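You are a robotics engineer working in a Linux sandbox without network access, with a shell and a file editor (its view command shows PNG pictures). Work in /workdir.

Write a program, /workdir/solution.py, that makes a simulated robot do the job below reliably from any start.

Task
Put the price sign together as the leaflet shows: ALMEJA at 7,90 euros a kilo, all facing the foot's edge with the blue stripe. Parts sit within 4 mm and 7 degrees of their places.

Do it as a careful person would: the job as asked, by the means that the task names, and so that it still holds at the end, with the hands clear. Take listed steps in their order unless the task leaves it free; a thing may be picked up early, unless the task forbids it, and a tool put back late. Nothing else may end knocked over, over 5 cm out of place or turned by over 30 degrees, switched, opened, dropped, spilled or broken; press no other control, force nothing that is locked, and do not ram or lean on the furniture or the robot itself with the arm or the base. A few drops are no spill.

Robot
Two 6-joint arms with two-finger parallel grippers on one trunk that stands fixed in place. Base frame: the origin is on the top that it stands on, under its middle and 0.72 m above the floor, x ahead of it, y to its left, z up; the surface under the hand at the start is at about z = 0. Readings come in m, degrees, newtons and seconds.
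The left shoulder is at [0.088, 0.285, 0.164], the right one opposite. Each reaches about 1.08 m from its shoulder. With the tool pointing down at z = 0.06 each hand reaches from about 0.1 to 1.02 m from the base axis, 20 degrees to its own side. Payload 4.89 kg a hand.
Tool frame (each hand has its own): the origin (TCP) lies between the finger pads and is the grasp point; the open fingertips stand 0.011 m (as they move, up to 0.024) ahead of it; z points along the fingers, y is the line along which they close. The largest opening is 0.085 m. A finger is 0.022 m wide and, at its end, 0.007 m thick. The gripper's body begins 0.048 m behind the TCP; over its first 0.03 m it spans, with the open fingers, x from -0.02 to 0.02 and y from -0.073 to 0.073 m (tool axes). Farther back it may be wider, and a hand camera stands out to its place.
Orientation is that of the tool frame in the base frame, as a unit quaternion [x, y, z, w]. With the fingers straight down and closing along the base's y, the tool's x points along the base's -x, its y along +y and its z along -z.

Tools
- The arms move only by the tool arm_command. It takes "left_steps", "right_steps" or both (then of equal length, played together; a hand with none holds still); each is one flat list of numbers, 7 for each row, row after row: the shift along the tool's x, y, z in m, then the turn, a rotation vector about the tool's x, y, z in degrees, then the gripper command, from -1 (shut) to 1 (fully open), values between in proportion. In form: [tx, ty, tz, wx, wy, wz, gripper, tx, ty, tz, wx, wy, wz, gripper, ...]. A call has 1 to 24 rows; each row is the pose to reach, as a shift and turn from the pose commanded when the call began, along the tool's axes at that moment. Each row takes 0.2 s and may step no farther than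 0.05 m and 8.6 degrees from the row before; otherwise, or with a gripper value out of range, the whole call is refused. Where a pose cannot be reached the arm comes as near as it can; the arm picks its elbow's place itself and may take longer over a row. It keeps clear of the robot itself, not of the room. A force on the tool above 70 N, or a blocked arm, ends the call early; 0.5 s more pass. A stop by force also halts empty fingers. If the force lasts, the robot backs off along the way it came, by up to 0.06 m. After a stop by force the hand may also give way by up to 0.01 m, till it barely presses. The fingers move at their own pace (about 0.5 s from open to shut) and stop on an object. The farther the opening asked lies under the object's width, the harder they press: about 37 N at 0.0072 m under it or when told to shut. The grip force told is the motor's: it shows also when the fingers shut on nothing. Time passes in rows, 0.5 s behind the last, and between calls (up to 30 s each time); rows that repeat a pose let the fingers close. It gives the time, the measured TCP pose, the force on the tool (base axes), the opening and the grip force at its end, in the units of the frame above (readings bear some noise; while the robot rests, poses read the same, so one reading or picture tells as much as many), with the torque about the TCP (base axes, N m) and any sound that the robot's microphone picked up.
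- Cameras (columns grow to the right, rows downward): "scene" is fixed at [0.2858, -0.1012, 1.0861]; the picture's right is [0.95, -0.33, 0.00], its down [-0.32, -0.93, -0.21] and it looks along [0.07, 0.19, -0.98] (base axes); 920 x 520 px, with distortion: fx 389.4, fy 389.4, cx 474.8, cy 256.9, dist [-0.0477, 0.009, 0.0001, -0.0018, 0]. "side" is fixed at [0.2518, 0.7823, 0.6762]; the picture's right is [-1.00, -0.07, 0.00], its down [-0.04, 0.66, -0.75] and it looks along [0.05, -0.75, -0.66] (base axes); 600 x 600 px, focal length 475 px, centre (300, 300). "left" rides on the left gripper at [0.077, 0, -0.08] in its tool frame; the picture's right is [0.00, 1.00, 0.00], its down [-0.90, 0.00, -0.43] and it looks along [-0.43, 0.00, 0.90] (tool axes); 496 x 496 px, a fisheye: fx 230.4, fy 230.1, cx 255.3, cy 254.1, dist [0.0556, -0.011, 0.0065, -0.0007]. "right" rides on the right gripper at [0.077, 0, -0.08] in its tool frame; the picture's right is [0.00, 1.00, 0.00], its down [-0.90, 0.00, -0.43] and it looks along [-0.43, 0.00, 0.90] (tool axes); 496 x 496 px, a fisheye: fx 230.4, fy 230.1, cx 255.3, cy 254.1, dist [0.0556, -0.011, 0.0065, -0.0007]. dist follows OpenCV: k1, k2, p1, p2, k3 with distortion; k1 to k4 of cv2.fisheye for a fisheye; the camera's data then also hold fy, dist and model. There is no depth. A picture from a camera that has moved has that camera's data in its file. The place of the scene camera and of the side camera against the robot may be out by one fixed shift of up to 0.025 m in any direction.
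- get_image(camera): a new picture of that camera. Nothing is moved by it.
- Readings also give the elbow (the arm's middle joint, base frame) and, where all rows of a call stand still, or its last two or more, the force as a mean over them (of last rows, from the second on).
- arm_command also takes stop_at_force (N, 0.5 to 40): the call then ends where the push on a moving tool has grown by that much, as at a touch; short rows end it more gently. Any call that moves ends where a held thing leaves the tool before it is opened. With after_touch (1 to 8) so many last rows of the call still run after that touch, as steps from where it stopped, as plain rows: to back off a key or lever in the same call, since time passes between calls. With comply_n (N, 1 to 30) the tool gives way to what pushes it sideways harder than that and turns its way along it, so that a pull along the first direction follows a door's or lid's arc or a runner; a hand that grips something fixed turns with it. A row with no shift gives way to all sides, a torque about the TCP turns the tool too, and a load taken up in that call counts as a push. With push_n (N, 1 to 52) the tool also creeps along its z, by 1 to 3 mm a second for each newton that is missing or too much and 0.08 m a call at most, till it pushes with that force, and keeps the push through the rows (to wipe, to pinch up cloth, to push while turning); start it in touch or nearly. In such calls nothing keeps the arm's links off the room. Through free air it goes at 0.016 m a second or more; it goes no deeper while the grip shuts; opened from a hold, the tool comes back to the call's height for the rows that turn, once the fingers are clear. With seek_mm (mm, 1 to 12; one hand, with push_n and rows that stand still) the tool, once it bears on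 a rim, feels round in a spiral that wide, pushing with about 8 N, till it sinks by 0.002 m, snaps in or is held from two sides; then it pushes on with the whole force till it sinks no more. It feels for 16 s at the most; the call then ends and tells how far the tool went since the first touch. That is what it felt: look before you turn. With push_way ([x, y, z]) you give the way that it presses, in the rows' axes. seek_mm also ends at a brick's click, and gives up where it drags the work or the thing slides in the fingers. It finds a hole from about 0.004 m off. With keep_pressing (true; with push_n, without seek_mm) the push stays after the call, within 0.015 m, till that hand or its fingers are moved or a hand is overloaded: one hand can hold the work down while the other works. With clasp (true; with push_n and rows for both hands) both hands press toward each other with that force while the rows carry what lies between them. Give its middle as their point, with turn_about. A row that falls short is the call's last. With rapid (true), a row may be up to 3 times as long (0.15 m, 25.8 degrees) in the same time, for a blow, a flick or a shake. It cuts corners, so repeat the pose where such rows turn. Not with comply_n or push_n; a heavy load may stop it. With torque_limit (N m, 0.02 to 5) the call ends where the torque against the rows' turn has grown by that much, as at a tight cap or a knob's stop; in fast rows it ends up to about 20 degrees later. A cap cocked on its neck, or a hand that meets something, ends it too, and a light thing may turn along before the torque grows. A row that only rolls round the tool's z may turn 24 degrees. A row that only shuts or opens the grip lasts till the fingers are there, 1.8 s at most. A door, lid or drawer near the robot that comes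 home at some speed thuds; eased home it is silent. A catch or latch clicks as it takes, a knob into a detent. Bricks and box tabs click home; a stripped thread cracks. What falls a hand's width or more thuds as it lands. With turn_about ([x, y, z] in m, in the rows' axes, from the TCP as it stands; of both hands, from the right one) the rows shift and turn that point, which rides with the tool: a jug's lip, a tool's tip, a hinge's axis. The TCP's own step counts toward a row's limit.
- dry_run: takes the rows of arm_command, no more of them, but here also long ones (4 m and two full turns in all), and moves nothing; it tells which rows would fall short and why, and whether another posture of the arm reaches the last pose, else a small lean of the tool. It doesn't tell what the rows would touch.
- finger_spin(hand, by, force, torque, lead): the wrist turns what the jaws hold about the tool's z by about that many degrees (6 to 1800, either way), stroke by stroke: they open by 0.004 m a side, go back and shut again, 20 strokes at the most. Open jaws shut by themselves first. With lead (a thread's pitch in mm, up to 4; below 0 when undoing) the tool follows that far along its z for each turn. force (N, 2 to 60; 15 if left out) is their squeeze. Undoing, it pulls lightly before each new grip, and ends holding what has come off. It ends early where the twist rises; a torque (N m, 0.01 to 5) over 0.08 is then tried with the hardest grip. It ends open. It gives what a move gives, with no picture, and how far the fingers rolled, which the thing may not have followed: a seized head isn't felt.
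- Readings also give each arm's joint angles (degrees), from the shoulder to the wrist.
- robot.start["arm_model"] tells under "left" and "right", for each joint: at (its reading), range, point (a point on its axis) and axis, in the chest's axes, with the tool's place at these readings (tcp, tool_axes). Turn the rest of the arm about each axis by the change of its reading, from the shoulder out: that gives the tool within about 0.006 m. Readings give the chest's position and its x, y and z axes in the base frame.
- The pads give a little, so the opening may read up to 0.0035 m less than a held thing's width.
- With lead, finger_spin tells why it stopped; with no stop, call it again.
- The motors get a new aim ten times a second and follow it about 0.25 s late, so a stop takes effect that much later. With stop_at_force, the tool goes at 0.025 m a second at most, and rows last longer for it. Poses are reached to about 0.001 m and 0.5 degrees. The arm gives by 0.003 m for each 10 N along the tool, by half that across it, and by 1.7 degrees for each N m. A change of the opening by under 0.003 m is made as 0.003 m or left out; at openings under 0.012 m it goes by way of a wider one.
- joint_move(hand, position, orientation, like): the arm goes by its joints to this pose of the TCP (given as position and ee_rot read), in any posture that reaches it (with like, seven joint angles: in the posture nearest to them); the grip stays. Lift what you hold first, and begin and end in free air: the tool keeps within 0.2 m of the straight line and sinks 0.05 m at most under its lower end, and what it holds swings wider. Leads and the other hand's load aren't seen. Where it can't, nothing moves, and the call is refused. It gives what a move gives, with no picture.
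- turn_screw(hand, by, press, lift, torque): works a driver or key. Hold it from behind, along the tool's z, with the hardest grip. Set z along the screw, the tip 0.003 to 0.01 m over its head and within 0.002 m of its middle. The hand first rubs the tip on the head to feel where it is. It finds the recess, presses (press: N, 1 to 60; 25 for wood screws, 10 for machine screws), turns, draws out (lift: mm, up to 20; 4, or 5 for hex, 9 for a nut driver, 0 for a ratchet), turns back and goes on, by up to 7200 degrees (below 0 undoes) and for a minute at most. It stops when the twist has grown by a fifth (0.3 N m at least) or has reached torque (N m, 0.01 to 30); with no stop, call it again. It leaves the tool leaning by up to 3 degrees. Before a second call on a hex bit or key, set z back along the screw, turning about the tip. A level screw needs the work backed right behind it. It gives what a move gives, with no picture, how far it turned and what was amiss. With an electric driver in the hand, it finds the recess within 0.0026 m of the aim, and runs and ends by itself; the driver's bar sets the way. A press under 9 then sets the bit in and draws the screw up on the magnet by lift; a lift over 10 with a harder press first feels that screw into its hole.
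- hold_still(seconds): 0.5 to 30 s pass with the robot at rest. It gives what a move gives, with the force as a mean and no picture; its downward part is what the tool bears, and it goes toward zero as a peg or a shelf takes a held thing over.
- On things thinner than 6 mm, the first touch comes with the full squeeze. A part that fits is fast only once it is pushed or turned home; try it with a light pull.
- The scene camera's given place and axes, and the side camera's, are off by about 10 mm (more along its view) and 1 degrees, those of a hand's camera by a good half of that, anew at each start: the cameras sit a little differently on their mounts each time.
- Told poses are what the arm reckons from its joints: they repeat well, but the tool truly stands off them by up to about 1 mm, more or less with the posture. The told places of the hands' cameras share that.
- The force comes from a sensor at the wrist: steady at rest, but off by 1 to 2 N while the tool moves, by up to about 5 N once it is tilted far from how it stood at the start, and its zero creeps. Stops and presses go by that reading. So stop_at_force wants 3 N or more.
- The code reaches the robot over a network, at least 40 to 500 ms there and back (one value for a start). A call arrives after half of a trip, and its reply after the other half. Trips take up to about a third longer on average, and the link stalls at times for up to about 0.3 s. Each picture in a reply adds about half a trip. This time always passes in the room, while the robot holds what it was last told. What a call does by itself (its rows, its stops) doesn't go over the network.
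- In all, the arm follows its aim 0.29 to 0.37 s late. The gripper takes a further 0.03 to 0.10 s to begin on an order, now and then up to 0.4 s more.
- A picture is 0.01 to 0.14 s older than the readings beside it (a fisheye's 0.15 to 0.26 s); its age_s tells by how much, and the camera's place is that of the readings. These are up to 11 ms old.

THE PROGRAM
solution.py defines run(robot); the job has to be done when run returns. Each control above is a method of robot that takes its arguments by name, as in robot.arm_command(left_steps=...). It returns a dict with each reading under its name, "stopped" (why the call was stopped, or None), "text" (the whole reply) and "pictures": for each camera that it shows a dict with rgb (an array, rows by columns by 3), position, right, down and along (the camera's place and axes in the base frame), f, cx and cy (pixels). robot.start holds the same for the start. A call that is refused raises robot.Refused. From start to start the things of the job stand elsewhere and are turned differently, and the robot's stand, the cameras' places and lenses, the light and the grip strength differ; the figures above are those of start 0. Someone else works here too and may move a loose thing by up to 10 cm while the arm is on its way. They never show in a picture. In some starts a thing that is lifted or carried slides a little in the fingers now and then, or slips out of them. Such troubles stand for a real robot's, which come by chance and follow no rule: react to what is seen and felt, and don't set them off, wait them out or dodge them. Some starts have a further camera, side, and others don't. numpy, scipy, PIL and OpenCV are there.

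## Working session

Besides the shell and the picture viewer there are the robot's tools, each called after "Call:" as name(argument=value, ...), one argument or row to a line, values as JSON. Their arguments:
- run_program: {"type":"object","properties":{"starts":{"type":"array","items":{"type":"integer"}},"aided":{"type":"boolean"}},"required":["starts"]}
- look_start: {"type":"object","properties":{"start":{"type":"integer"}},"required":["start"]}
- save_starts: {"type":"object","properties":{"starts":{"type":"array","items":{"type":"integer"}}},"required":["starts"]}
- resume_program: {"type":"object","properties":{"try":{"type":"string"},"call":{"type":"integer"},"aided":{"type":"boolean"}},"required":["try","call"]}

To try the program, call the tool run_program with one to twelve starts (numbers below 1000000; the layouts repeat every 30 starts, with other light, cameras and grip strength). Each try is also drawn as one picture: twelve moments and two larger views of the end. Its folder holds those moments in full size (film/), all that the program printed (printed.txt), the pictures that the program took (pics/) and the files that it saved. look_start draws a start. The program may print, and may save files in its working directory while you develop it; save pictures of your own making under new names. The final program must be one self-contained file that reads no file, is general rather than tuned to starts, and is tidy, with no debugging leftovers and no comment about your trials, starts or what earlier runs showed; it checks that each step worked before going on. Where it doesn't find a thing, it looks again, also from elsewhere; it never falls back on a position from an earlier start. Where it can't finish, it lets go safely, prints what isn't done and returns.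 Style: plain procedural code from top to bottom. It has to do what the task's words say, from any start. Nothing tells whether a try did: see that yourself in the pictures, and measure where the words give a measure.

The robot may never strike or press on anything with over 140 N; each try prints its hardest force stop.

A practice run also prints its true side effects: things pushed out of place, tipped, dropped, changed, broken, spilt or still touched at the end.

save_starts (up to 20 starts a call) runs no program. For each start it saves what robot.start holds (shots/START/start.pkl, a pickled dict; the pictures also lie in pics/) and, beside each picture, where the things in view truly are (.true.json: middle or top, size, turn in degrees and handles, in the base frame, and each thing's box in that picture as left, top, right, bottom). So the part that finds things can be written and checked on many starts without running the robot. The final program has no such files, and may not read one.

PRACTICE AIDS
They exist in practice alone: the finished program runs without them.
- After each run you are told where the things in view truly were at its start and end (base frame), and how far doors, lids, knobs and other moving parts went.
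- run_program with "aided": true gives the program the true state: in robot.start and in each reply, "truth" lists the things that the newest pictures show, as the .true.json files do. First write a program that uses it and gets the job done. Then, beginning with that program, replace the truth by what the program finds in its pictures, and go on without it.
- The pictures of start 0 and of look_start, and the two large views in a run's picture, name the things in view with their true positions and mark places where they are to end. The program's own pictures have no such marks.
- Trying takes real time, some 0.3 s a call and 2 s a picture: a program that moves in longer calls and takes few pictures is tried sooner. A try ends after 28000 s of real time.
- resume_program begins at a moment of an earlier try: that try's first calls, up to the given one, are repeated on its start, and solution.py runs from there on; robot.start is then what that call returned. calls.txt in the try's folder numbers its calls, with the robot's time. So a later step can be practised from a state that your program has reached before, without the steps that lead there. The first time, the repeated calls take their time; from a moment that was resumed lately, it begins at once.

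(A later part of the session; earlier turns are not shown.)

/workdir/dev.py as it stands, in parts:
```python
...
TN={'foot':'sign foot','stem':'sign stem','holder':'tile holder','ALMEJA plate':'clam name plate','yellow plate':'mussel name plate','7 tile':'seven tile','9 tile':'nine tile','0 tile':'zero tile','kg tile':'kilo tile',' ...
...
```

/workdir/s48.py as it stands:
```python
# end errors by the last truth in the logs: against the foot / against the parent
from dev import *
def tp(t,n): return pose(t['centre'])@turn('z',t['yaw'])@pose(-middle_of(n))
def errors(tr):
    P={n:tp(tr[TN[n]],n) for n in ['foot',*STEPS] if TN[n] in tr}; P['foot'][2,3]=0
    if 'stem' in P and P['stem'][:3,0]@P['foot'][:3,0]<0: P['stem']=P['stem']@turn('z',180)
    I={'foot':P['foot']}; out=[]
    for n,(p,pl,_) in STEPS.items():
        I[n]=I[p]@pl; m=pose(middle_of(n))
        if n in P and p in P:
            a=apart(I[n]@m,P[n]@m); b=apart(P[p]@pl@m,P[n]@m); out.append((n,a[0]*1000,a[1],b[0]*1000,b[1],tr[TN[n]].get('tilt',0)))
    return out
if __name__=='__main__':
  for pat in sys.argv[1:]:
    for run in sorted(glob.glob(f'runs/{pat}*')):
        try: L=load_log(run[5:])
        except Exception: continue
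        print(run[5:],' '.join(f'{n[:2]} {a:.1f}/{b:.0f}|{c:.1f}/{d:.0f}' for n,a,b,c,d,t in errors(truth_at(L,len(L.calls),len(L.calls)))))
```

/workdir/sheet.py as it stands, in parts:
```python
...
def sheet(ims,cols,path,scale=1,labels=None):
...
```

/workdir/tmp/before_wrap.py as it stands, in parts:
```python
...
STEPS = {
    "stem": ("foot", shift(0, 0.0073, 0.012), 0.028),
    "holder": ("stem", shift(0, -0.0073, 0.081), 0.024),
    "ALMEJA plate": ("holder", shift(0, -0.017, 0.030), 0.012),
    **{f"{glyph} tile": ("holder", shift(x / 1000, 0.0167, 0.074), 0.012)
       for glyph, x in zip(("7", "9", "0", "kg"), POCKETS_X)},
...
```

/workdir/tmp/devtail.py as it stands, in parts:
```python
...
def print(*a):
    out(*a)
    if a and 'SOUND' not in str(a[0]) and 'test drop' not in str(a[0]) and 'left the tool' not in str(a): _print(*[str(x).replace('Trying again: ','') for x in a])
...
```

Call:
run_program(
  starts=[132,133,134,135,136,137,138,139,140,141,142,143],
)

```text
start 132: the program ran to its end; ended at 597 s after 244 calls; force stops 0; side effects: none; picture: runs/033_start132/film.png
truly, at the start (base frame, m): sign foot middle [0.305, 0.048, 0.02], turned 42.0 degrees; sign stem middle [0.296, -0.086, 0.006], turned -89.0 degrees; tile holder middle [0.252, -0.343, 0.053], turned -135.0 degrees; clam name plate middle [0.437, -0.222, 0.033], turned -79.0 degrees; seven tile middle [0.309, 0.208, 0.044], turned -86.0 degrees; nine tile middle [0.394, 0.214, 0.044], turned -86.0 degrees; zero tile middle [0.219, 0.276, 0.044], turned -86.0 degrees; kilo tile middle [0.304, 0.282, 0.044], turned -86.0 degrees; two tile middle [0.389, 0.288, 0.044], turned -86.0 degrees; leaflet middle [0.598, 0.115, 0.133], turned -86.0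 degrees; mussel name plate middle [0.353, -0.239, 0.033], turned -79.0 degrees; tile block middle [0.307, 0.245, 0.011], turned -86.0 degrees; plate block middle [0.344, -0.241, 0.02], turned -79.0 degrees; four tile middle [0.225, 0.203, 0.044], turned -86.0 degrees
truly, at the end (base frame, m): sign foot middle [0.305, 0.048, 0.02], turned 42.0 degrees; sign stem middle [0.301, 0.054, 0.065], turned 42.0 degrees; tile holder middle [0.305, 0.049, 0.136], turned 42.0 degrees; clam name plate middle [0.316, 0.036, 0.146], turned 42.0 degrees; seven tile middle [0.244, 0.016, 0.199], turned 42.0 degrees; nine tile middle [0.277, 0.046, 0.199], turned 42.0 degrees; zero tile middle [0.311, 0.076, 0.199], turned 42.0 degrees; kilo tile middle [0.344, 0.106, 0.199], turned 42.0 degrees; two tile middle [0.398, 0.289, 0.044], turned -86.0 degrees; mussel name plate middle [0.353, -0.239, 0.033], turned -79.0 degrees; plate block middle [0.344, -0.241, 0.02], turned -79.0 degrees; leaflet middle [0.598, 0.115, 0.133], turned -86.0 degrees; tile block middle [0.312, 0.246, 0.011], turned -86.0 degrees
The sign is put together.

start 133: the program ran to its end; ended at 832 s after 318 calls; force stops 0; side effects: none; picture: runs/033_start133/film.png
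truly, at the start (base frame, m): sign foot middle [0.324, 0.016, 0.02], turned -4.0 degrees; sign stem middle [0.317, -0.091, 0.006], turned -78.0 degrees; tile holder middle [0.269, -0.316, 0.036], turned -98.0 degrees; clam name plate middle [0.416, -0.268, 0.033], turned -100.0 degrees; seven tile middle [0.286, 0.14, 0.044], turned -90.0 degrees; nine tile middle [0.371, 0.141, 0.044], turned -90.0 degrees; zero tile middle [0.201, 0.214, 0.044], turned -90.0 degrees; kilo tile middle [0.286, 0.214, 0.044], turned -90.0 degrees; two tile middle [0.371, 0.215, 0.044], turned -90.0 degrees; mussel name plate middle [0.336, -0.253, 0.033], turned -100.0 degrees; leaflet middle [0.596, 0.011, 0.133], turned -87.0 degrees; plate block middle [0.322, -0.251, 0.02], turned -100.0 degrees; tile block middle [0.286, 0.177, 0.011], turned -90.0 degrees; four tile middle [0.201, 0.14, 0.044], turned -90.0 degrees
truly, at the end (base frame, m): sign foot middle [0.324, 0.016, 0.02], turned -4.0 degrees; sign stem middle [0.325, 0.023, 0.065], turned -4.0 degrees; tile holder middle [0.325, 0.016, 0.136], turned -4.0 degrees; clam name plate middle [0.324, -0.001, 0.146], turned -4.0 degrees; seven tile middle [0.259, 0.037, 0.199], turned -4.0 degrees; nine tile middle [0.303, 0.035, 0.199], turned -3.0 degrees; zero tile middle [0.349, 0.031, 0.199], turned -4.0 degrees; kilo tile middle [0.393, 0.029, 0.199], turned -3.0 degrees; two tile middle [0.373, 0.214, 0.044], turned -90.0 degrees; mussel name plate middle [0.34, -0.254, 0.033], turned -100.0 degrees; plate block middle [0.327, -0.251, 0.02], turned -100.0 degrees
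Trying again: the ALMEJA plate slipped out of the right hand.
The sign is put together.

start 134: the program ran to its end; ended at 685 s after 267 calls; force stops 0; side effects: none; picture: runs/033_start134/film.png
truly, at the start (base frame, m): sign foot middle [0.442, 0.015, 0.02], turned -95.0 degrees; sign stem middle [0.289, -0.056, 0.006], turned -100.0 degrees; tile holder middle [0.224, -0.305, 0.055], turned -103.0 degrees; clam name plate middle [0.438, -0.249, 0.033], turned -88.0 degrees; seven tile middle [0.265, 0.213, 0.044], turned -69.0 degrees; nine tile middle [0.345, 0.243, 0.044], turned -69.0 degrees; zero tile middle [0.16, 0.252, 0.044], turned -69.0 degrees; kilo tile middle [0.239, 0.282, 0.044], turned -69.0 degrees; mussel name plate middle [0.353, -0.253, 0.033], turned -88.0 degrees; leaflet middle [0.627, 0.063, 0.133], turned -90.0 degrees; plate block middle [0.343, -0.253, 0.02], turned -88.0 degrees; two tile middle [0.319, 0.312, 0.044], turned -69.0 degrees; tile block middle [0.252, 0.248, 0.011], turned -69.0 degrees
truly, at the end (base frame, m): sign foot middle [0.442, 0.015, 0.02], turned -95.0 degrees; sign stem middle [0.449, 0.014, 0.065], turned 85.0 degrees; tile holder middle [0.442, 0.014, 0.136], turned -95.0 degrees; clam name plate middle [0.425, 0.016, 0.146], turned -95.0 degrees; seven tile middle [0.464, 0.08, 0.199], turned -95.0 degrees; nine tile middle [0.461, 0.035, 0.199], turned -95.0 degrees; zero tile middle [0.457, -0.009, 0.199], turned -95.0 degrees; kilo tile middle [0.453, -0.054, 0.199], turned -95.0 degrees; two tile middle [0.317, 0.312, 0.044], turned -69.0 degrees; mussel name plate middle [0.353, -0.253, 0.033], turned -88.0 degrees; plate block middle [0.343, -0.253, 0.02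], turned -88.0 degrees
The sign is put together.

start 135: the program ran to its end; ended at 980 s after 341 calls; force stops 0; side effects: none; picture: runs/033_start135/film.png
truly, at the start (base frame, m): sign foot middle [0.338, 0.072, 0.02], turned -12.0 degrees; sign stem middle [0.421, -0.09, 0.006], turned -121.0 degrees; tile holder middle [0.125, -0.149, 0.043], turned 121.0 degrees; clam name plate middle [0.35, -0.28, 0.033], turned -98.0 degrees; seven tile middle [0.373, 0.239, 0.044], turned -70.0 degrees; nine tile middle [0.453, 0.268, 0.044], turned -70.0 degrees; zero tile middle [0.268, 0.28, 0.044], turned -70.0 degrees; kilo tile middle [0.348, 0.309, 0.044], turned -70.0 degrees; leaflet middle [0.616, 0.029, 0.133], turned -91.0 degrees; two tile middle [0.428, 0.337, 0.044], turned -70.0 degrees; tile block middle [0.361, 0.274, 0.011], turned -70.0 degrees; four tile middle [0.293, 0.21, 0.044], turned -70.0 degrees; mussel name plate middle [0.266, -0.268, 0.033], turned -98.0 degrees; plate block middle [0.256, -0.267, 0.02], turned -98.0 degrees
truly, at the end (base frame, m): sign foot middle [0.338, 0.072, 0.02], turned -12.0 degrees; sign stem middle [0.339, 0.079, 0.065], turned 168.0 degrees; tile holder middle [0.338, 0.072, 0.136], turned -12.0 degrees; clam name plate middle [0.334, 0.056, 0.146], turned -12.0 degrees; seven tile middle [0.276, 0.103, 0.199], turned -12.0 degrees; nine tile middle [0.32, 0.093, 0.199], turned -12.0 degrees; zero tile middle [0.363, 0.084, 0.199], turned -12.0 degrees; kilo tile middle [0.407, 0.074, 0.199], turned -12.0 degrees; two tile middle [0.431, 0.338, 0.044], turned -70.0 degrees; tile block middle [0.363, 0.275, 0.011], turned -70.0 degrees; mussel name plate middle [0.266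, -0.268, 0.033], turned -98.0 degrees; four tile middle [0.296, 0.211, 0.044], turned -70.0 degrees; plate block middle [0.256, -0.267, 0.02], turned -98.0 degrees
Trying again: the stem slipped out of the right hand.
Trying again: the stem is not where it should be.
Trying again: the stem slipped out of the right hand.
The sign is put together.

start 136: the program ran to its end; ended at 590 s after 237 calls; force stops 0; side effects: none; picture: runs/033_start136/film.png
truly, at the start (base frame, m): sign foot middle [0.344, 0.002, 0.02], turned -146.0 degrees; sign stem middle [0.294, -0.154, 0.006], turned -81.0 degrees; tile holder middle [0.145, -0.255, 0.043], turned -76.0 degrees; clam name plate middle [0.406, -0.367, 0.033], turned -106.0 degrees; seven tile middle [0.291, 0.165, 0.044], turned -98.0 degrees; nine tile middle [0.375, 0.153, 0.044], turned -98.0 degrees; zero tile middle [0.217, 0.251, 0.044], turned -98.0 degrees; kilo tile middle [0.302, 0.239, 0.044], turned -98.0 degrees; leaflet middle [0.593, 0.084, 0.133], turned -90.0 degrees; two tile middle [0.386, 0.226, 0.044], turned -98.0 degrees; mussel name plate middle [0.324, -0.344, 0.033], turned -106.0 degrees; plate block middle [0.315, -0.341, 0.02], turned -106.0 degrees; tile block middle [0.296, 0.202, 0.011], turned -98.0 degrees
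truly, at the end (base frame, m): sign foot middle [0.344, 0.002, 0.02], turned -146.0 degrees; sign stem middle [0.349, -0.004, 0.065], turned 34.0 degrees; tile holder middle [0.345, 0.002, 0.136], turned -146.0 degrees; clam name plate middle [0.335, 0.016, 0.146], turned -146.0 degrees; seven tile middle [0.41, 0.025, 0.199], turned -146.0 degrees; nine tile middle [0.373, 0.0, 0.199], turned -146.0 degrees; zero tile middle [0.335, -0.025, 0.199], turned -146.0 degrees; kilo tile middle [0.298, -0.049, 0.199], turned -146.0 degrees; mussel name plate middle [0.323, -0.343, 0.033], turned -106.0 degrees; two tile middle [0.386, 0.226, 0.044], turned -98.0 degrees; plate block middle [0.313, -0.34, 0.02], turned -106.0 degrees; leaflet middle [0.593, 0.084, 0.133], turned -90.0 degrees
The sign is put together.

start 137: the program ran to its end; ended at 1166 s after 424 calls; force stops 1, the hardest at 70 N; side effects: none; picture: runs/033_start137/film.png
truly, at the start (base frame, m): sign foot middle [0.292, 0.038, 0.02], turned 169.0 degrees; sign stem middle [0.341, -0.072, 0.006], turned -87.0 degrees; tile holder middle [0.114, -0.185, 0.043], turned -94.0 degrees; clam name plate middle [0.352, -0.285, 0.033], turned -98.0 degrees; seven tile middle [0.38, 0.163, 0.044], turned -88.0 degrees; nine tile middle [0.465, 0.166, 0.044], turned -88.0 degrees; zero tile middle [0.293, 0.234, 0.044], turned -88.0 degrees; kilo tile middle [0.378, 0.237, 0.044], turned -88.0 degrees; leaflet middle [0.615, 0.057, 0.133], turned -88.0 degrees; two tile middle [0.463, 0.24, 0.044], turned -88.0 degrees; four tile middle [0.295, 0.16, 0.044], turned -88.0 degrees; tile block middle [0.379, 0.2, 0.011], turned -88.0 degrees; mussel name plate middle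 [0.268, -0.273, 0.033], turned -98.0 degrees
truly, at the end (base frame, m): sign foot middle [0.292, 0.038, 0.02], turned 169.0 degrees; sign stem middle [0.29, 0.031, 0.065], turned -11.0 degrees; tile holder middle [0.292, 0.038, 0.136], turned 169.0 degrees; clam name plate middle [0.295, 0.054, 0.146], turned 169.0 degrees; seven tile middle [0.355, 0.008, 0.199], turned 169.0 degrees; nine tile middle [0.31, 0.017, 0.199], turned 169.0 degrees; zero tile middle [0.267, 0.025, 0.199], turned 169.0 degrees; kilo tile middle [0.223, 0.034, 0.199], turned 169.0 degrees; two tile middle [0.463, 0.24, 0.044], turned -88.0 degrees; mussel name plate middle [0.266, -0.273, 0.033], turned -98.0 degrees; tile block middle [0.379, 0.2, 0.011], turned -88.0 degrees; plate block middle [0.256, -0.271, 0.02], turned -98.0 degrees
Trying again: the holder is not where it should be.
Trying again: the ALMEJA plate slipped out of the right hand.
Trying again: the print of the ALMEJA plate is not to be seen.
Trying again: the right hand did not get the ALMEJA plate.
Trying again: the kg tile slipped out of the left hand.
The sign is put together.

start 138: the program ran to its end; ended at 717 s after 257 calls; force stops 0; side effects: none; picture: runs/033_start138/film.png
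truly, at the start (base frame, m): sign foot middle [0.28, 0.035, 0.02], turned 158.0 degrees; sign stem middle [0.298, -0.089, 0.006], turned -87.0 degrees; tile holder middle [0.174, -0.297, 0.043], turned -93.0 degrees; clam name plate middle [0.423, -0.237, 0.033], turned -93.0 degrees; seven tile middle [0.346, 0.222, 0.044], turned -98.0 degrees; nine tile middle [0.43, 0.21, 0.044], turned -98.0 degrees; zero tile middle [0.272, 0.308, 0.044], turned -98.0 degrees; kilo tile middle [0.356, 0.296, 0.044], turned -98.0 degrees; leaflet middle [0.619, 0.13, 0.133], turned -93.0 degrees; two tile middle [0.441, 0.283, 0.044], turned -98.0 degrees; tile block middle [0.351, 0.259, 0.011], turned -98.0 degrees; mussel name plate middle [0.339, -0.233, 0.033], turned -93.0 degrees; four tile middle [0.262, 0.235, 0.044], turned -98.0 degrees; plate block middle [0.329, -0.232, 0.02], turned -93.0 degrees
truly, at the end (base frame, m): sign foot middle [0.28, 0.035, 0.02], turned 158.0 degrees; sign stem middle [0.277, 0.028, 0.065], turned 159.0 degrees; tile holder middle [0.279, 0.035, 0.136], turned 159.0 degrees; clam name plate middle [0.286, 0.05, 0.146], turned 159.0 degrees; seven tile middle [0.336, -0.005, 0.199], turned 159.0 degrees; nine tile middle [0.294, 0.011, 0.199], turned 159.0 degrees; zero tile middle [0.252, 0.027, 0.199], turned 159.0 degrees; kilo tile middle [0.21, 0.043, 0.199], turned 159.0 degrees; two tile middle [0.441, 0.283, 0.044], turned -98.0 degrees; mussel name plate middle [0.34, -0.233, 0.033], turned -93.0 degrees; tile block middle [0.351, 0.259, 0.011], turned -98.0 degrees; leaflet middle [0.619, 0.13, 0.133], turned -93.0 degrees; plate block middle [0.33, -0.232, 0.02], turned -93.0 degrees; four tile middle [0.262, 0.234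, 0.044], turned -98.0 degrees
The sign is put together.

start 139: the program ran to its end; ended at 955 s after 347 calls; force stops 0; side effects: none; picture: runs/033_start139/film.png
truly, at the start (base frame, m): sign foot middle [0.292, 0.077, 0.02], turned -172.0 degrees; sign stem middle [0.284, -0.064, 0.006], turned -118.0 degrees; tile holder middle [0.196, -0.158, 0.033], turned -47.0 degrees; clam name plate middle [0.367, -0.285, 0.033], turned -95.0 degrees; seven tile middle [0.314, 0.209, 0.044], turned -84.0 degrees; nine tile middle [0.399, 0.218, 0.044], turned -84.0 degrees; zero tile middle [0.222, 0.273, 0.044], turned -84.0 degrees; kilo tile middle [0.306, 0.282, 0.044], turned -84.0 degrees; leaflet middle [0.589, -0.006, 0.133], turned -94.0 degrees; two tile middle [0.391, 0.292, 0.044], turned -84.0 degrees; four tile middle [0.23, 0.199, 0.044], turned -84.0 degrees; tile block middle [0.31, 0.245, 0.011], turned -84.0 degrees; mussel name plate middle [0.282, -0.277, 0.033], turned -95.0 degrees; plate block middle [0.272, -0.276, 0.02], turned -95.0 degrees
truly, at the end (base frame, m): sign foot middle [0.205, 0.073, 0.02], turned -173.0 degrees; sign stem middle [0.206, 0.066, 0.065], turned -173.0 degrees; tile holder middle [0.205, 0.073, 0.136], turned -173.0 degrees; clam name plate middle [0.204, 0.09, 0.146], turned -173.0 degrees; seven tile middle [0.274, 0.064, 0.199], turned -173.0 degrees; nine tile middle [0.229, 0.059, 0.199], turned -173.0 degrees; zero tile middle [0.185, 0.053, 0.199], turned -173.0 degrees; kilo tile middle [0.141, 0.048, 0.199], turned -173.0 degrees; two tile middle [0.392, 0.292, 0.044], turned -83.0 degrees; mussel name plate middle [0.281, -0.277, 0.033], turned -95.0 degrees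; tile block middle [0.312, 0.245, 0.011], turned -83.0 degrees; plate block middle [0.272, -0.276, 0.02], turned -95.0 degrees
Trying again: the foot has been moved.
Trying again: the 9 tile slipped out of the left hand.
The sign is put together.

start 140: the program ran to its end; ended at 718 s after 251 calls; force stops 0; side effects: none; picture: runs/033_start140/film.png
truly, at the start (base frame, m): sign foot middle [0.355, 0.009, 0.02], turned -173.0 degrees; sign stem middle [0.339, -0.093, 0.006], turned -89.0 degrees; tile holder middle [0.068, -0.171, 0.024], turned 87.0 degrees; clam name plate middle [0.362, -0.306, 0.033], turned -112.0 degrees; seven tile middle [0.301, 0.209, 0.044], turned -57.0 degrees; nine tile middle [0.373, 0.255, 0.044], turned -57.0 degrees; zero tile middle [0.19, 0.225, 0.044], turned -57.0 degrees; kilo tile middle [0.261, 0.271, 0.044], turned -57.0 degrees; leaflet middle [0.599, 0.181, 0.133], turned -87.0 degrees; two tile middle [0.333, 0.317, 0.044], turned -57.0 degrees; tile block middle [0.281, 0.24, 0.011], turned -57.0 degrees; four tile middle [0.23, 0.163, 0.044], turned -57.0 degrees; mussel name plate middle [0.284, -0.273, 0.033], turned -112.0 degrees; plate block middle [0.274, -0.27, 0.02], turned -112.0 degrees
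truly, at the end (base frame, m): sign foot middle [0.355, 0.009, 0.02], turned -173.0 degrees; sign stem middle [0.356, 0.002, 0.065], turned -173.0 degrees; tile holder middle [0.355, 0.009, 0.136], turned -173.0 degrees; clam name plate middle [0.352, 0.025, 0.146], turned -173.0 degrees; seven tile middle [0.424, 0.0, 0.199], turned -173.0 degrees; nine tile middle [0.379, -0.005, 0.199], turned -173.0 degrees; zero tile middle [0.334, -0.011, 0.199], turned -173.0 degrees; kilo tile middle [0.29, -0.016, 0.199], turned -173.0 degrees; two tile middle [0.333, 0.317, 0.044], turned -57.0 degrees; leaflet middle [0.599, 0.181, 0.133], turned -87.0 degrees; mussel name plate middle [0.283, -0.273, 0.033], turned -112.0 degrees; plate block middle [0.274, -0.269, 0.02], turned -112.0 degrees; tile block middle [0.281, 0.24, 0.011], turned -57.0 degrees
The sign is put together.

start 141: the program ran to its end; ended at 778 s after 307 calls; force stops 0; side effects: none; picture: runs/033_start141/film.png
truly, at the start (base frame, m): sign foot middle [0.43, 0.046, 0.02], turned -108.0 degrees; sign stem middle [0.204, -0.069, 0.006], turned -78.0 degrees; tile holder middle [0.235, -0.271, 0.053], turned 120.0 degrees; clam name plate middle [0.434, -0.262, 0.033], turned -102.0 degrees; seven tile middle [0.323, 0.238, 0.044], turned -112.0 degrees; nine tile middle [0.402, 0.206, 0.044], turned -112.0 degrees; zero tile middle [0.272, 0.338, 0.044], turned -112.0 degrees; kilo tile middle [0.351, 0.307, 0.044], turned -112.0 degrees; leaflet middle [0.631, 0.012, 0.133], turned -89.0 degrees; two tile middle [0.43, 0.275, 0.044], turned -112.0 degrees; tile block middle [0.337, 0.272, 0.011], turned -112.0 degrees; mussel name plate middle [0.351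, -0.244, 0.033], turned -102.0 degrees; four tile middle [0.245, 0.27, 0.044], turned -112.0 degrees; plate block middle [0.341, -0.242, 0.02], turned -102.0 degrees
truly, at the end (base frame, m): sign foot middle [0.43, 0.046, 0.02], turned -108.0 degrees; sign stem middle [0.437, 0.044, 0.065], turned 72.0 degrees; tile holder middle [0.43, 0.046, 0.136], turned -108.0 degrees; clam name plate middle [0.414, 0.051, 0.146], turned -108.0 degrees; seven tile middle [0.467, 0.105, 0.199], turned -108.0 degrees; nine tile middle [0.453, 0.062, 0.199], turned -108.0 degrees; zero tile middle [0.439, 0.019, 0.199], turned -108.0 degrees; kilo tile middle [0.426, -0.023, 0.199], turned -108.0 degrees; two tile middle [0.429, 0.277, 0.044], turned -111.0 degrees; mussel name plate middle [0.352, -0.244, 0.033], turned -102.0 degrees; tile block middle [0.337, 0.273, 0.011], turned -111.0 degrees; plate block middle [0.343, -0.242, 0.02], turned -102.0 degrees; four tile middle [0.244, 0.269, 0.044], turned -111.0 degrees
Trying again: the stem has slid in the fingers.
Trying again: the stem has slid in the fingers.
Trying again: the stem has slid in the fingers.
The sign is put together.

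start 142: the program ran to its end; ended at 672 s after 251 calls; force stops 0; side effects: none; picture: runs/033_start142/film.png
truly, at the start (base frame, m): sign foot middle [0.284, -0.007, 0.02], turned 58.0 degrees; sign stem middle [0.255, -0.139, 0.006], turned -90.0 degrees; tile holder middle [0.156, -0.163, 0.031], turned 65.0 degrees; clam name plate middle [0.37, -0.316, 0.033], turned -102.0 degrees; seven tile middle [0.315, 0.178, 0.044], turned -90.0 degrees; nine tile middle [0.4, 0.178, 0.044], turned -90.0 degrees; zero tile middle [0.229, 0.251, 0.044], turned -90.0 degrees; kilo tile middle [0.314, 0.252, 0.044], turned -90.0 degrees; leaflet middle [0.554, 0.131, 0.133], turned -92.0 degrees; two tile middle [0.399, 0.252, 0.044], turned -90.0 degrees; tile block middle [0.315, 0.215, 0.011], turned -90.0 degrees; mussel name plate middle [0.287, -0.299, 0.033], turned -102.0 degrees; four tile middle [0.23, 0.177, 0.044], turned -90.0 degrees; plate block middle [0.277, -0.297, 0.02], turned -102.0 degrees
truly, at the end (base frame, m): sign foot middle [0.284, -0.007, 0.02], turned 58.0 degrees; sign stem middle [0.278, -0.003, 0.065], turned 58.0 degrees; tile holder middle [0.284, -0.007, 0.136], turned 58.0 degrees; clam name plate middle [0.298, -0.016, 0.146], turned 58.0 degrees; seven tile middle [0.234, -0.055, 0.199], turned 59.0 degrees; nine tile middle [0.258, -0.016, 0.199], turned 58.0 degrees; zero tile middle [0.282, 0.022, 0.199], turned 58.0 degrees; kilo tile middle [0.305, 0.06, 0.199], turned 59.0 degrees; two tile middle [0.399, 0.252, 0.044], turned -90.0 degrees; mussel name plate middle [0.287, -0.299, 0.033], turned -102.0 degrees; leaflet middle [0.554, 0.131, 0.133], turned -92.0 degrees; plate block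 middle [0.277, -0.297, 0.02], turned -102.0 degrees; tile block middle [0.315, 0.215, 0.011], turned -90.0 degrees
The sign is put together.

start 143: the program ran to its end; ended at 803 s after 298 calls; force stops 0; side effects: none; picture: runs/033_start143/film.png
truly, at the start (base frame, m): sign foot middle [0.227, -0.043, 0.02], turned 5.0 degrees; sign stem middle [0.258, -0.149, 0.006], turned -100.0 degrees; tile holder middle [0.191, -0.225, 0.02], turned -5.0 degrees; clam name plate middle [0.406, -0.315, 0.033], turned -86.0 degrees; seven tile middle [0.29, 0.103, 0.044], turned -79.0 degrees; nine tile middle [0.373, 0.119, 0.044], turned -79.0 degrees; zero tile middle [0.192, 0.16, 0.044], turned -79.0 degrees; kilo tile middle [0.276, 0.176, 0.044], turned -79.0 degrees; leaflet middle [0.557, 0.127, 0.133], turned -88.0 degrees; two tile middle [0.359, 0.192, 0.044], turned -79.0 degrees; mussel name plate middle [0.321, -0.322, 0.033], turned -86.0 degrees; plate block middle [0.311, -0.322, 0.02], turned -86.0 degrees; tile block middle [0.283, 0.139, 0.011], turned -79.0 degrees; four tile middle [0.206, 0.087, 0.044], turned -79.0 degrees
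truly, at the end (base frame, m): sign foot middle [0.227, -0.043, 0.02], turned 5.0 degrees; sign stem middle [0.227, -0.036, 0.065], turned -175.0 degrees; tile holder middle [0.228, -0.043, 0.136], turned 5.0 degrees; clam name plate middle [0.229, -0.06, 0.146], turned 5.0 degrees; seven tile middle [0.16, -0.032, 0.199], turned 4.0 degrees; nine tile middle [0.205, -0.028, 0.199], turned 4.0 degrees; zero tile middle [0.249, -0.024, 0.199], turned 5.0 degrees; kilo tile middle [0.294, -0.021, 0.199], turned 5.0 degrees; mussel name plate middle [0.322, -0.321, 0.033], turned -86.0 degrees; plate block middle [0.313, -0.322, 0.02], turned -86.0 degrees; leaflet middle [0.557, 0.127, 0.133], turned -88.0 degrees; two tile middle [0.36, 0.191, 0.044], turned -79.0 degrees
Trying again: the holder slipped out of the right hand.
The sign is put together.
```

```bash
cd /workdir && cat > s78.py <<'EOF'
from s48 import *
# foot, stem, holder, plate, 7, 9, 0, kg : x y yaw (mm, degrees), from the run's reply
E={132:"305 48 42 301 54 42 305 49 42 316 36 42 244 16 42 277 46 42 311 76 42 344 106 42",
133:"324 16 -4 325 23 -4 325 16 -4 324 -1 -4 259 37 -4 303 35 -3 349 31 -4 393 29 -3",
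134:"442 15 -95 449 14 85 442 14 -95 425 16 -95 464 80 -95 461 35 -95 457 -9 -95 453 -54 -95",
135:"338 72 -12 339 79 168 338 72 -12 334 56 -12 276 103 -12 320 93 -12 363 84 -12 407 74 -12",
136:"344 2 -146 349 -4 34 345 2 -146 335 16 -146 410 25 -146 373 0 -146 335 -25 -146 298 -49 -146",
137:"292 38 169 290 31 -11 292 38 169 295 54 169 355 8 169 310 17 169 267 25 169 223 34 169",
138:"280 35 158 277 28 159 279 35 159 286 50 159 336 -5 159 294 11 159 252 27 159 210 43 159",
139:"205 73 -173 206 66 -173 205 73 -173 204 90 -173 274 64 -173 229 59 -173 185 53 -173 141 48 -173",
140:"355 9 -173 356 2 -173 355 9 -173 352 25 -173 424 0 -173 379 -5 -173 334 -11 -173 290 -16 -173",
141:"430 46 -108 437 44 72 430 46 -108 414 51 -108 467 105 -108 453 62 -108 439 19 -108 426 -23 -108",
142:"284 -7 58 278 -3 58 284 -7 58 298 -16 58 234 -55 59 258 -16 58 282 22 58 305 60 59",
143:"227 -43 5 227 -36 -175 228 -43 5 229 -60 5 160 -32 4 205 -28 4 249 -24 5 294 -21 5"}
Z=[.02,.065,.136,.146]+[.199]*4
for s,v in E.items():
    v=np.array(v.split(),float).reshape(8,3)
    e=errors({TN[n]:dict(centre=[r[0]/1000,r[1]/1000,z],yaw=r[2]) for n,r,z in zip(['foot',*STEPS],v,Z)})
    print(s,'worst %.1f mm %.0f deg'%(max(x[1] for x in e),max(x[2] for x in e)),end='; ')
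import json
ims=[];lab=[]
for s in E:
    P=sorted(p for p in glob.glob(f'runs/033_start{s}/pics/*.png') if 'scene' not in p and 'side' not in p)[-1]
    ims.append(cv2.resize(cv2.imread(P)[20:400,60:440,::-1],(200,200),interpolation=cv2.INTER_AREA)); lab.append(str(s))
sheet(ims,6,'/workdir/tmp/s.png',1,lab)
EOF
python s78.py; echo; awk '{printf "%s:%d%s ", $1, $2, ($4=="get_image"?"I":"")}' runs/033_start137/calls.txt | cut -d' ' -f130-260
```

```text
132 worst 1.2 mm 0 deg; 133 worst 1.5 mm 1 deg; 134 worst 1.2 mm 0 deg; 135 worst 1.0 mm 0 deg; 136 worst 1.3 mm 0 deg; 137 worst 1.1 mm 0 deg; 138 worst 2.2 mm 1 deg; 139 worst 1.1 mm 0 deg; 140 worst 1.3 mm 0 deg; 141 worst 1.2 mm 0 deg; 142 worst 1.3 mm 1 deg; 143 worst 2.0 mm 1 deg; 
130:384 131:389 132:389I 133:389I 134:391 135:395 136:396 137:398 138:398I 139:399I 140:405 141:410 142:416 143:419 144:419I 145:423 146:428 147:433 148:433I 149:434 150:437 151:438 152:440 153:442 154:444 155:449 156:450 157:455 158:455I 159:460 160:460I 161:465 162:465I 163:469 164:469I 165:472 166:477 167:477I 168:481 169:481I 170:487 171:487I 172:491 173:491I 174:507 175:513 176:517 177:517I 178:522 179:526 180:530 181:531I 182:535 183:540 184:540I 185:542 186:544 187:546 188:547 189:548 190:550 191:552 192:558 193:560 194:564 195:564I 196:568 197:568I 198:572 199:572I 200:576 201:576I 202:580 203:585 204:585I 205:589 206:589I 207:595 208:597 209:597I 210:601 211:601I 212:610 213:617 214:621 215:621I 216:626 217:632 218:636 219:642 220:644 221:644I 222:646 223:648 224:650 225:652 226:653 227:655 228:657 229:662 230:664 231:669 232:672 233:672I 234:673I 235:674 236:677 237:679 238:680 239:682 240:688 241:691 242:696 243:699 244:706 245:706I 246:706I 247:708 248:711 249:711I 250:718 251:723 252:723I 253:724I 254:725 255:728 256:730 257:732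 258:732I 259:733I 260:738
```

View /workdir/tmp/s.png

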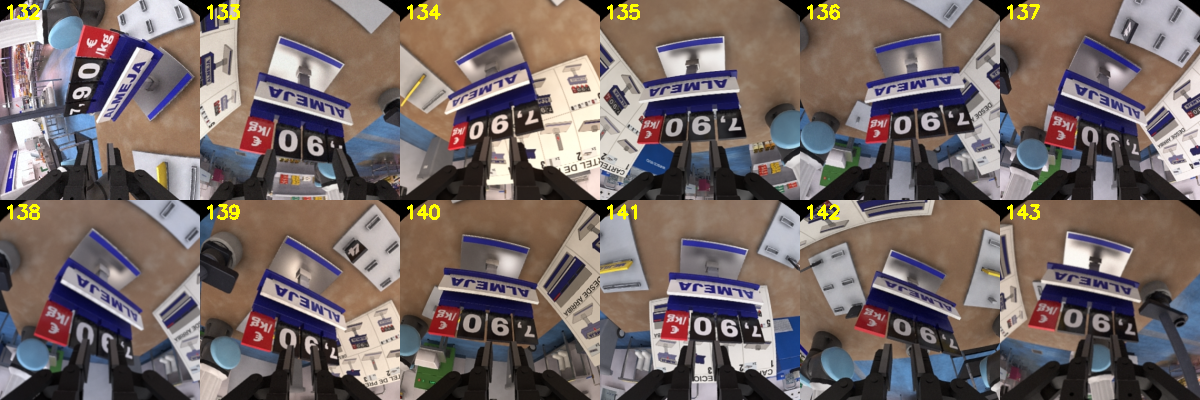

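```bash
cd /workdir && md5sum solution.py bak/solution_033.py && ls -d *033* 2>/dev/null; ls; D=$(find . -maxdepth 3 -type d -name '033_start137' | head -1); echo $D; ls $D; cat $D/printed.txt; sed -n 175,200p $D/calls.txt | cut -c1-260
```

```text
9a3c058004f32ba589c97d61c7ee465f  solution.py
9a3c058004f32ba589c97d61c7ee465f  bak/solution_033.py
all_truth.txt
bak
build.sh
buildd.sh
buildg.sh
buildr.py
dev.py
e1.py
ed.py
fake.py
final.sh
fitdev.py
kin0.py
lib_cam.py
lint.py
m1.py
m2.py
m3.py
m4.py
mv.py
pics
runs
s1.py
s10.py
s11.py
s12.py
s13.py
s14.py
s2.py
s20.py
s21.py
s22.py
s23.py
s24.py
s25.py
s26.py
s27.py
s28.py
s29.py
s3.py
s30.py
s31.py
s32.py
s33.py
s34.py
s35.py
s36.py
s37.py
s38.py
s39.py
s4.py
s40.py
s41.py
s42.py
s43.py
s44.py
s45.py
s46.py
s47.py
s48.py
s49.py
s5.py
s50.py
s51.py
s52.py
s53.py
s54.py
s55.py
s56.py
s57.py
s58.py
s59.py
s6.py
s60.py
s61.py
s62.py
s63.py
s64.py
s65.py
s66.py
s67.py
s67b.py
s68.py
s69.py
s7.py
s70.py
s71.py
s72.py
s73.py
s74.py
s75.py
s76.py
s77.py
s78.py
s8.py
s9.py
sheet.py
shots
solution.py
src
start0
t1.py
t2.py
t3.py
t4.py
t5.py
tmp
./runs/033_start137
calls.txt
film
film.png
pics
printed.txt
solution.py
Trying again: the holder is not where it should be.
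Trying again: the ALMEJA plate slipped out of the right hand.
Trying again: the print of the ALMEJA plate is not to be seen.
Trying again: the right hand did not get the ALMEJA plate.
Trying again: the kg tile slipped out of the left hand.
The sign is put together.
175 513.1 s arm_command
176 517.0 s arm_command
177 517.1 s get_image
178 522.9 s arm_command
179 526.9 s arm_command
180 530.9 s arm_command
181 531.0 s get_image
182 535.1 s arm_command
183 540.4 s arm_command
184 540.5 s get_image
185 542.0 s arm_command
186 544.8 s arm_command
187 546.3 s arm_command
188 547.6 s arm_command
189 548.9 s arm_command
190 550.6 s arm_command
191 552.4 s arm_command
192 558.0 s arm_command
193 560.0 s arm_command
194 564.2 s arm_command
195 564.3 s get_image
196 568.8 s arm_command
197 568.9 s get_image
198 572.8 s arm_command
199 572.9 s get_image
200 576.6 s arm_command
```

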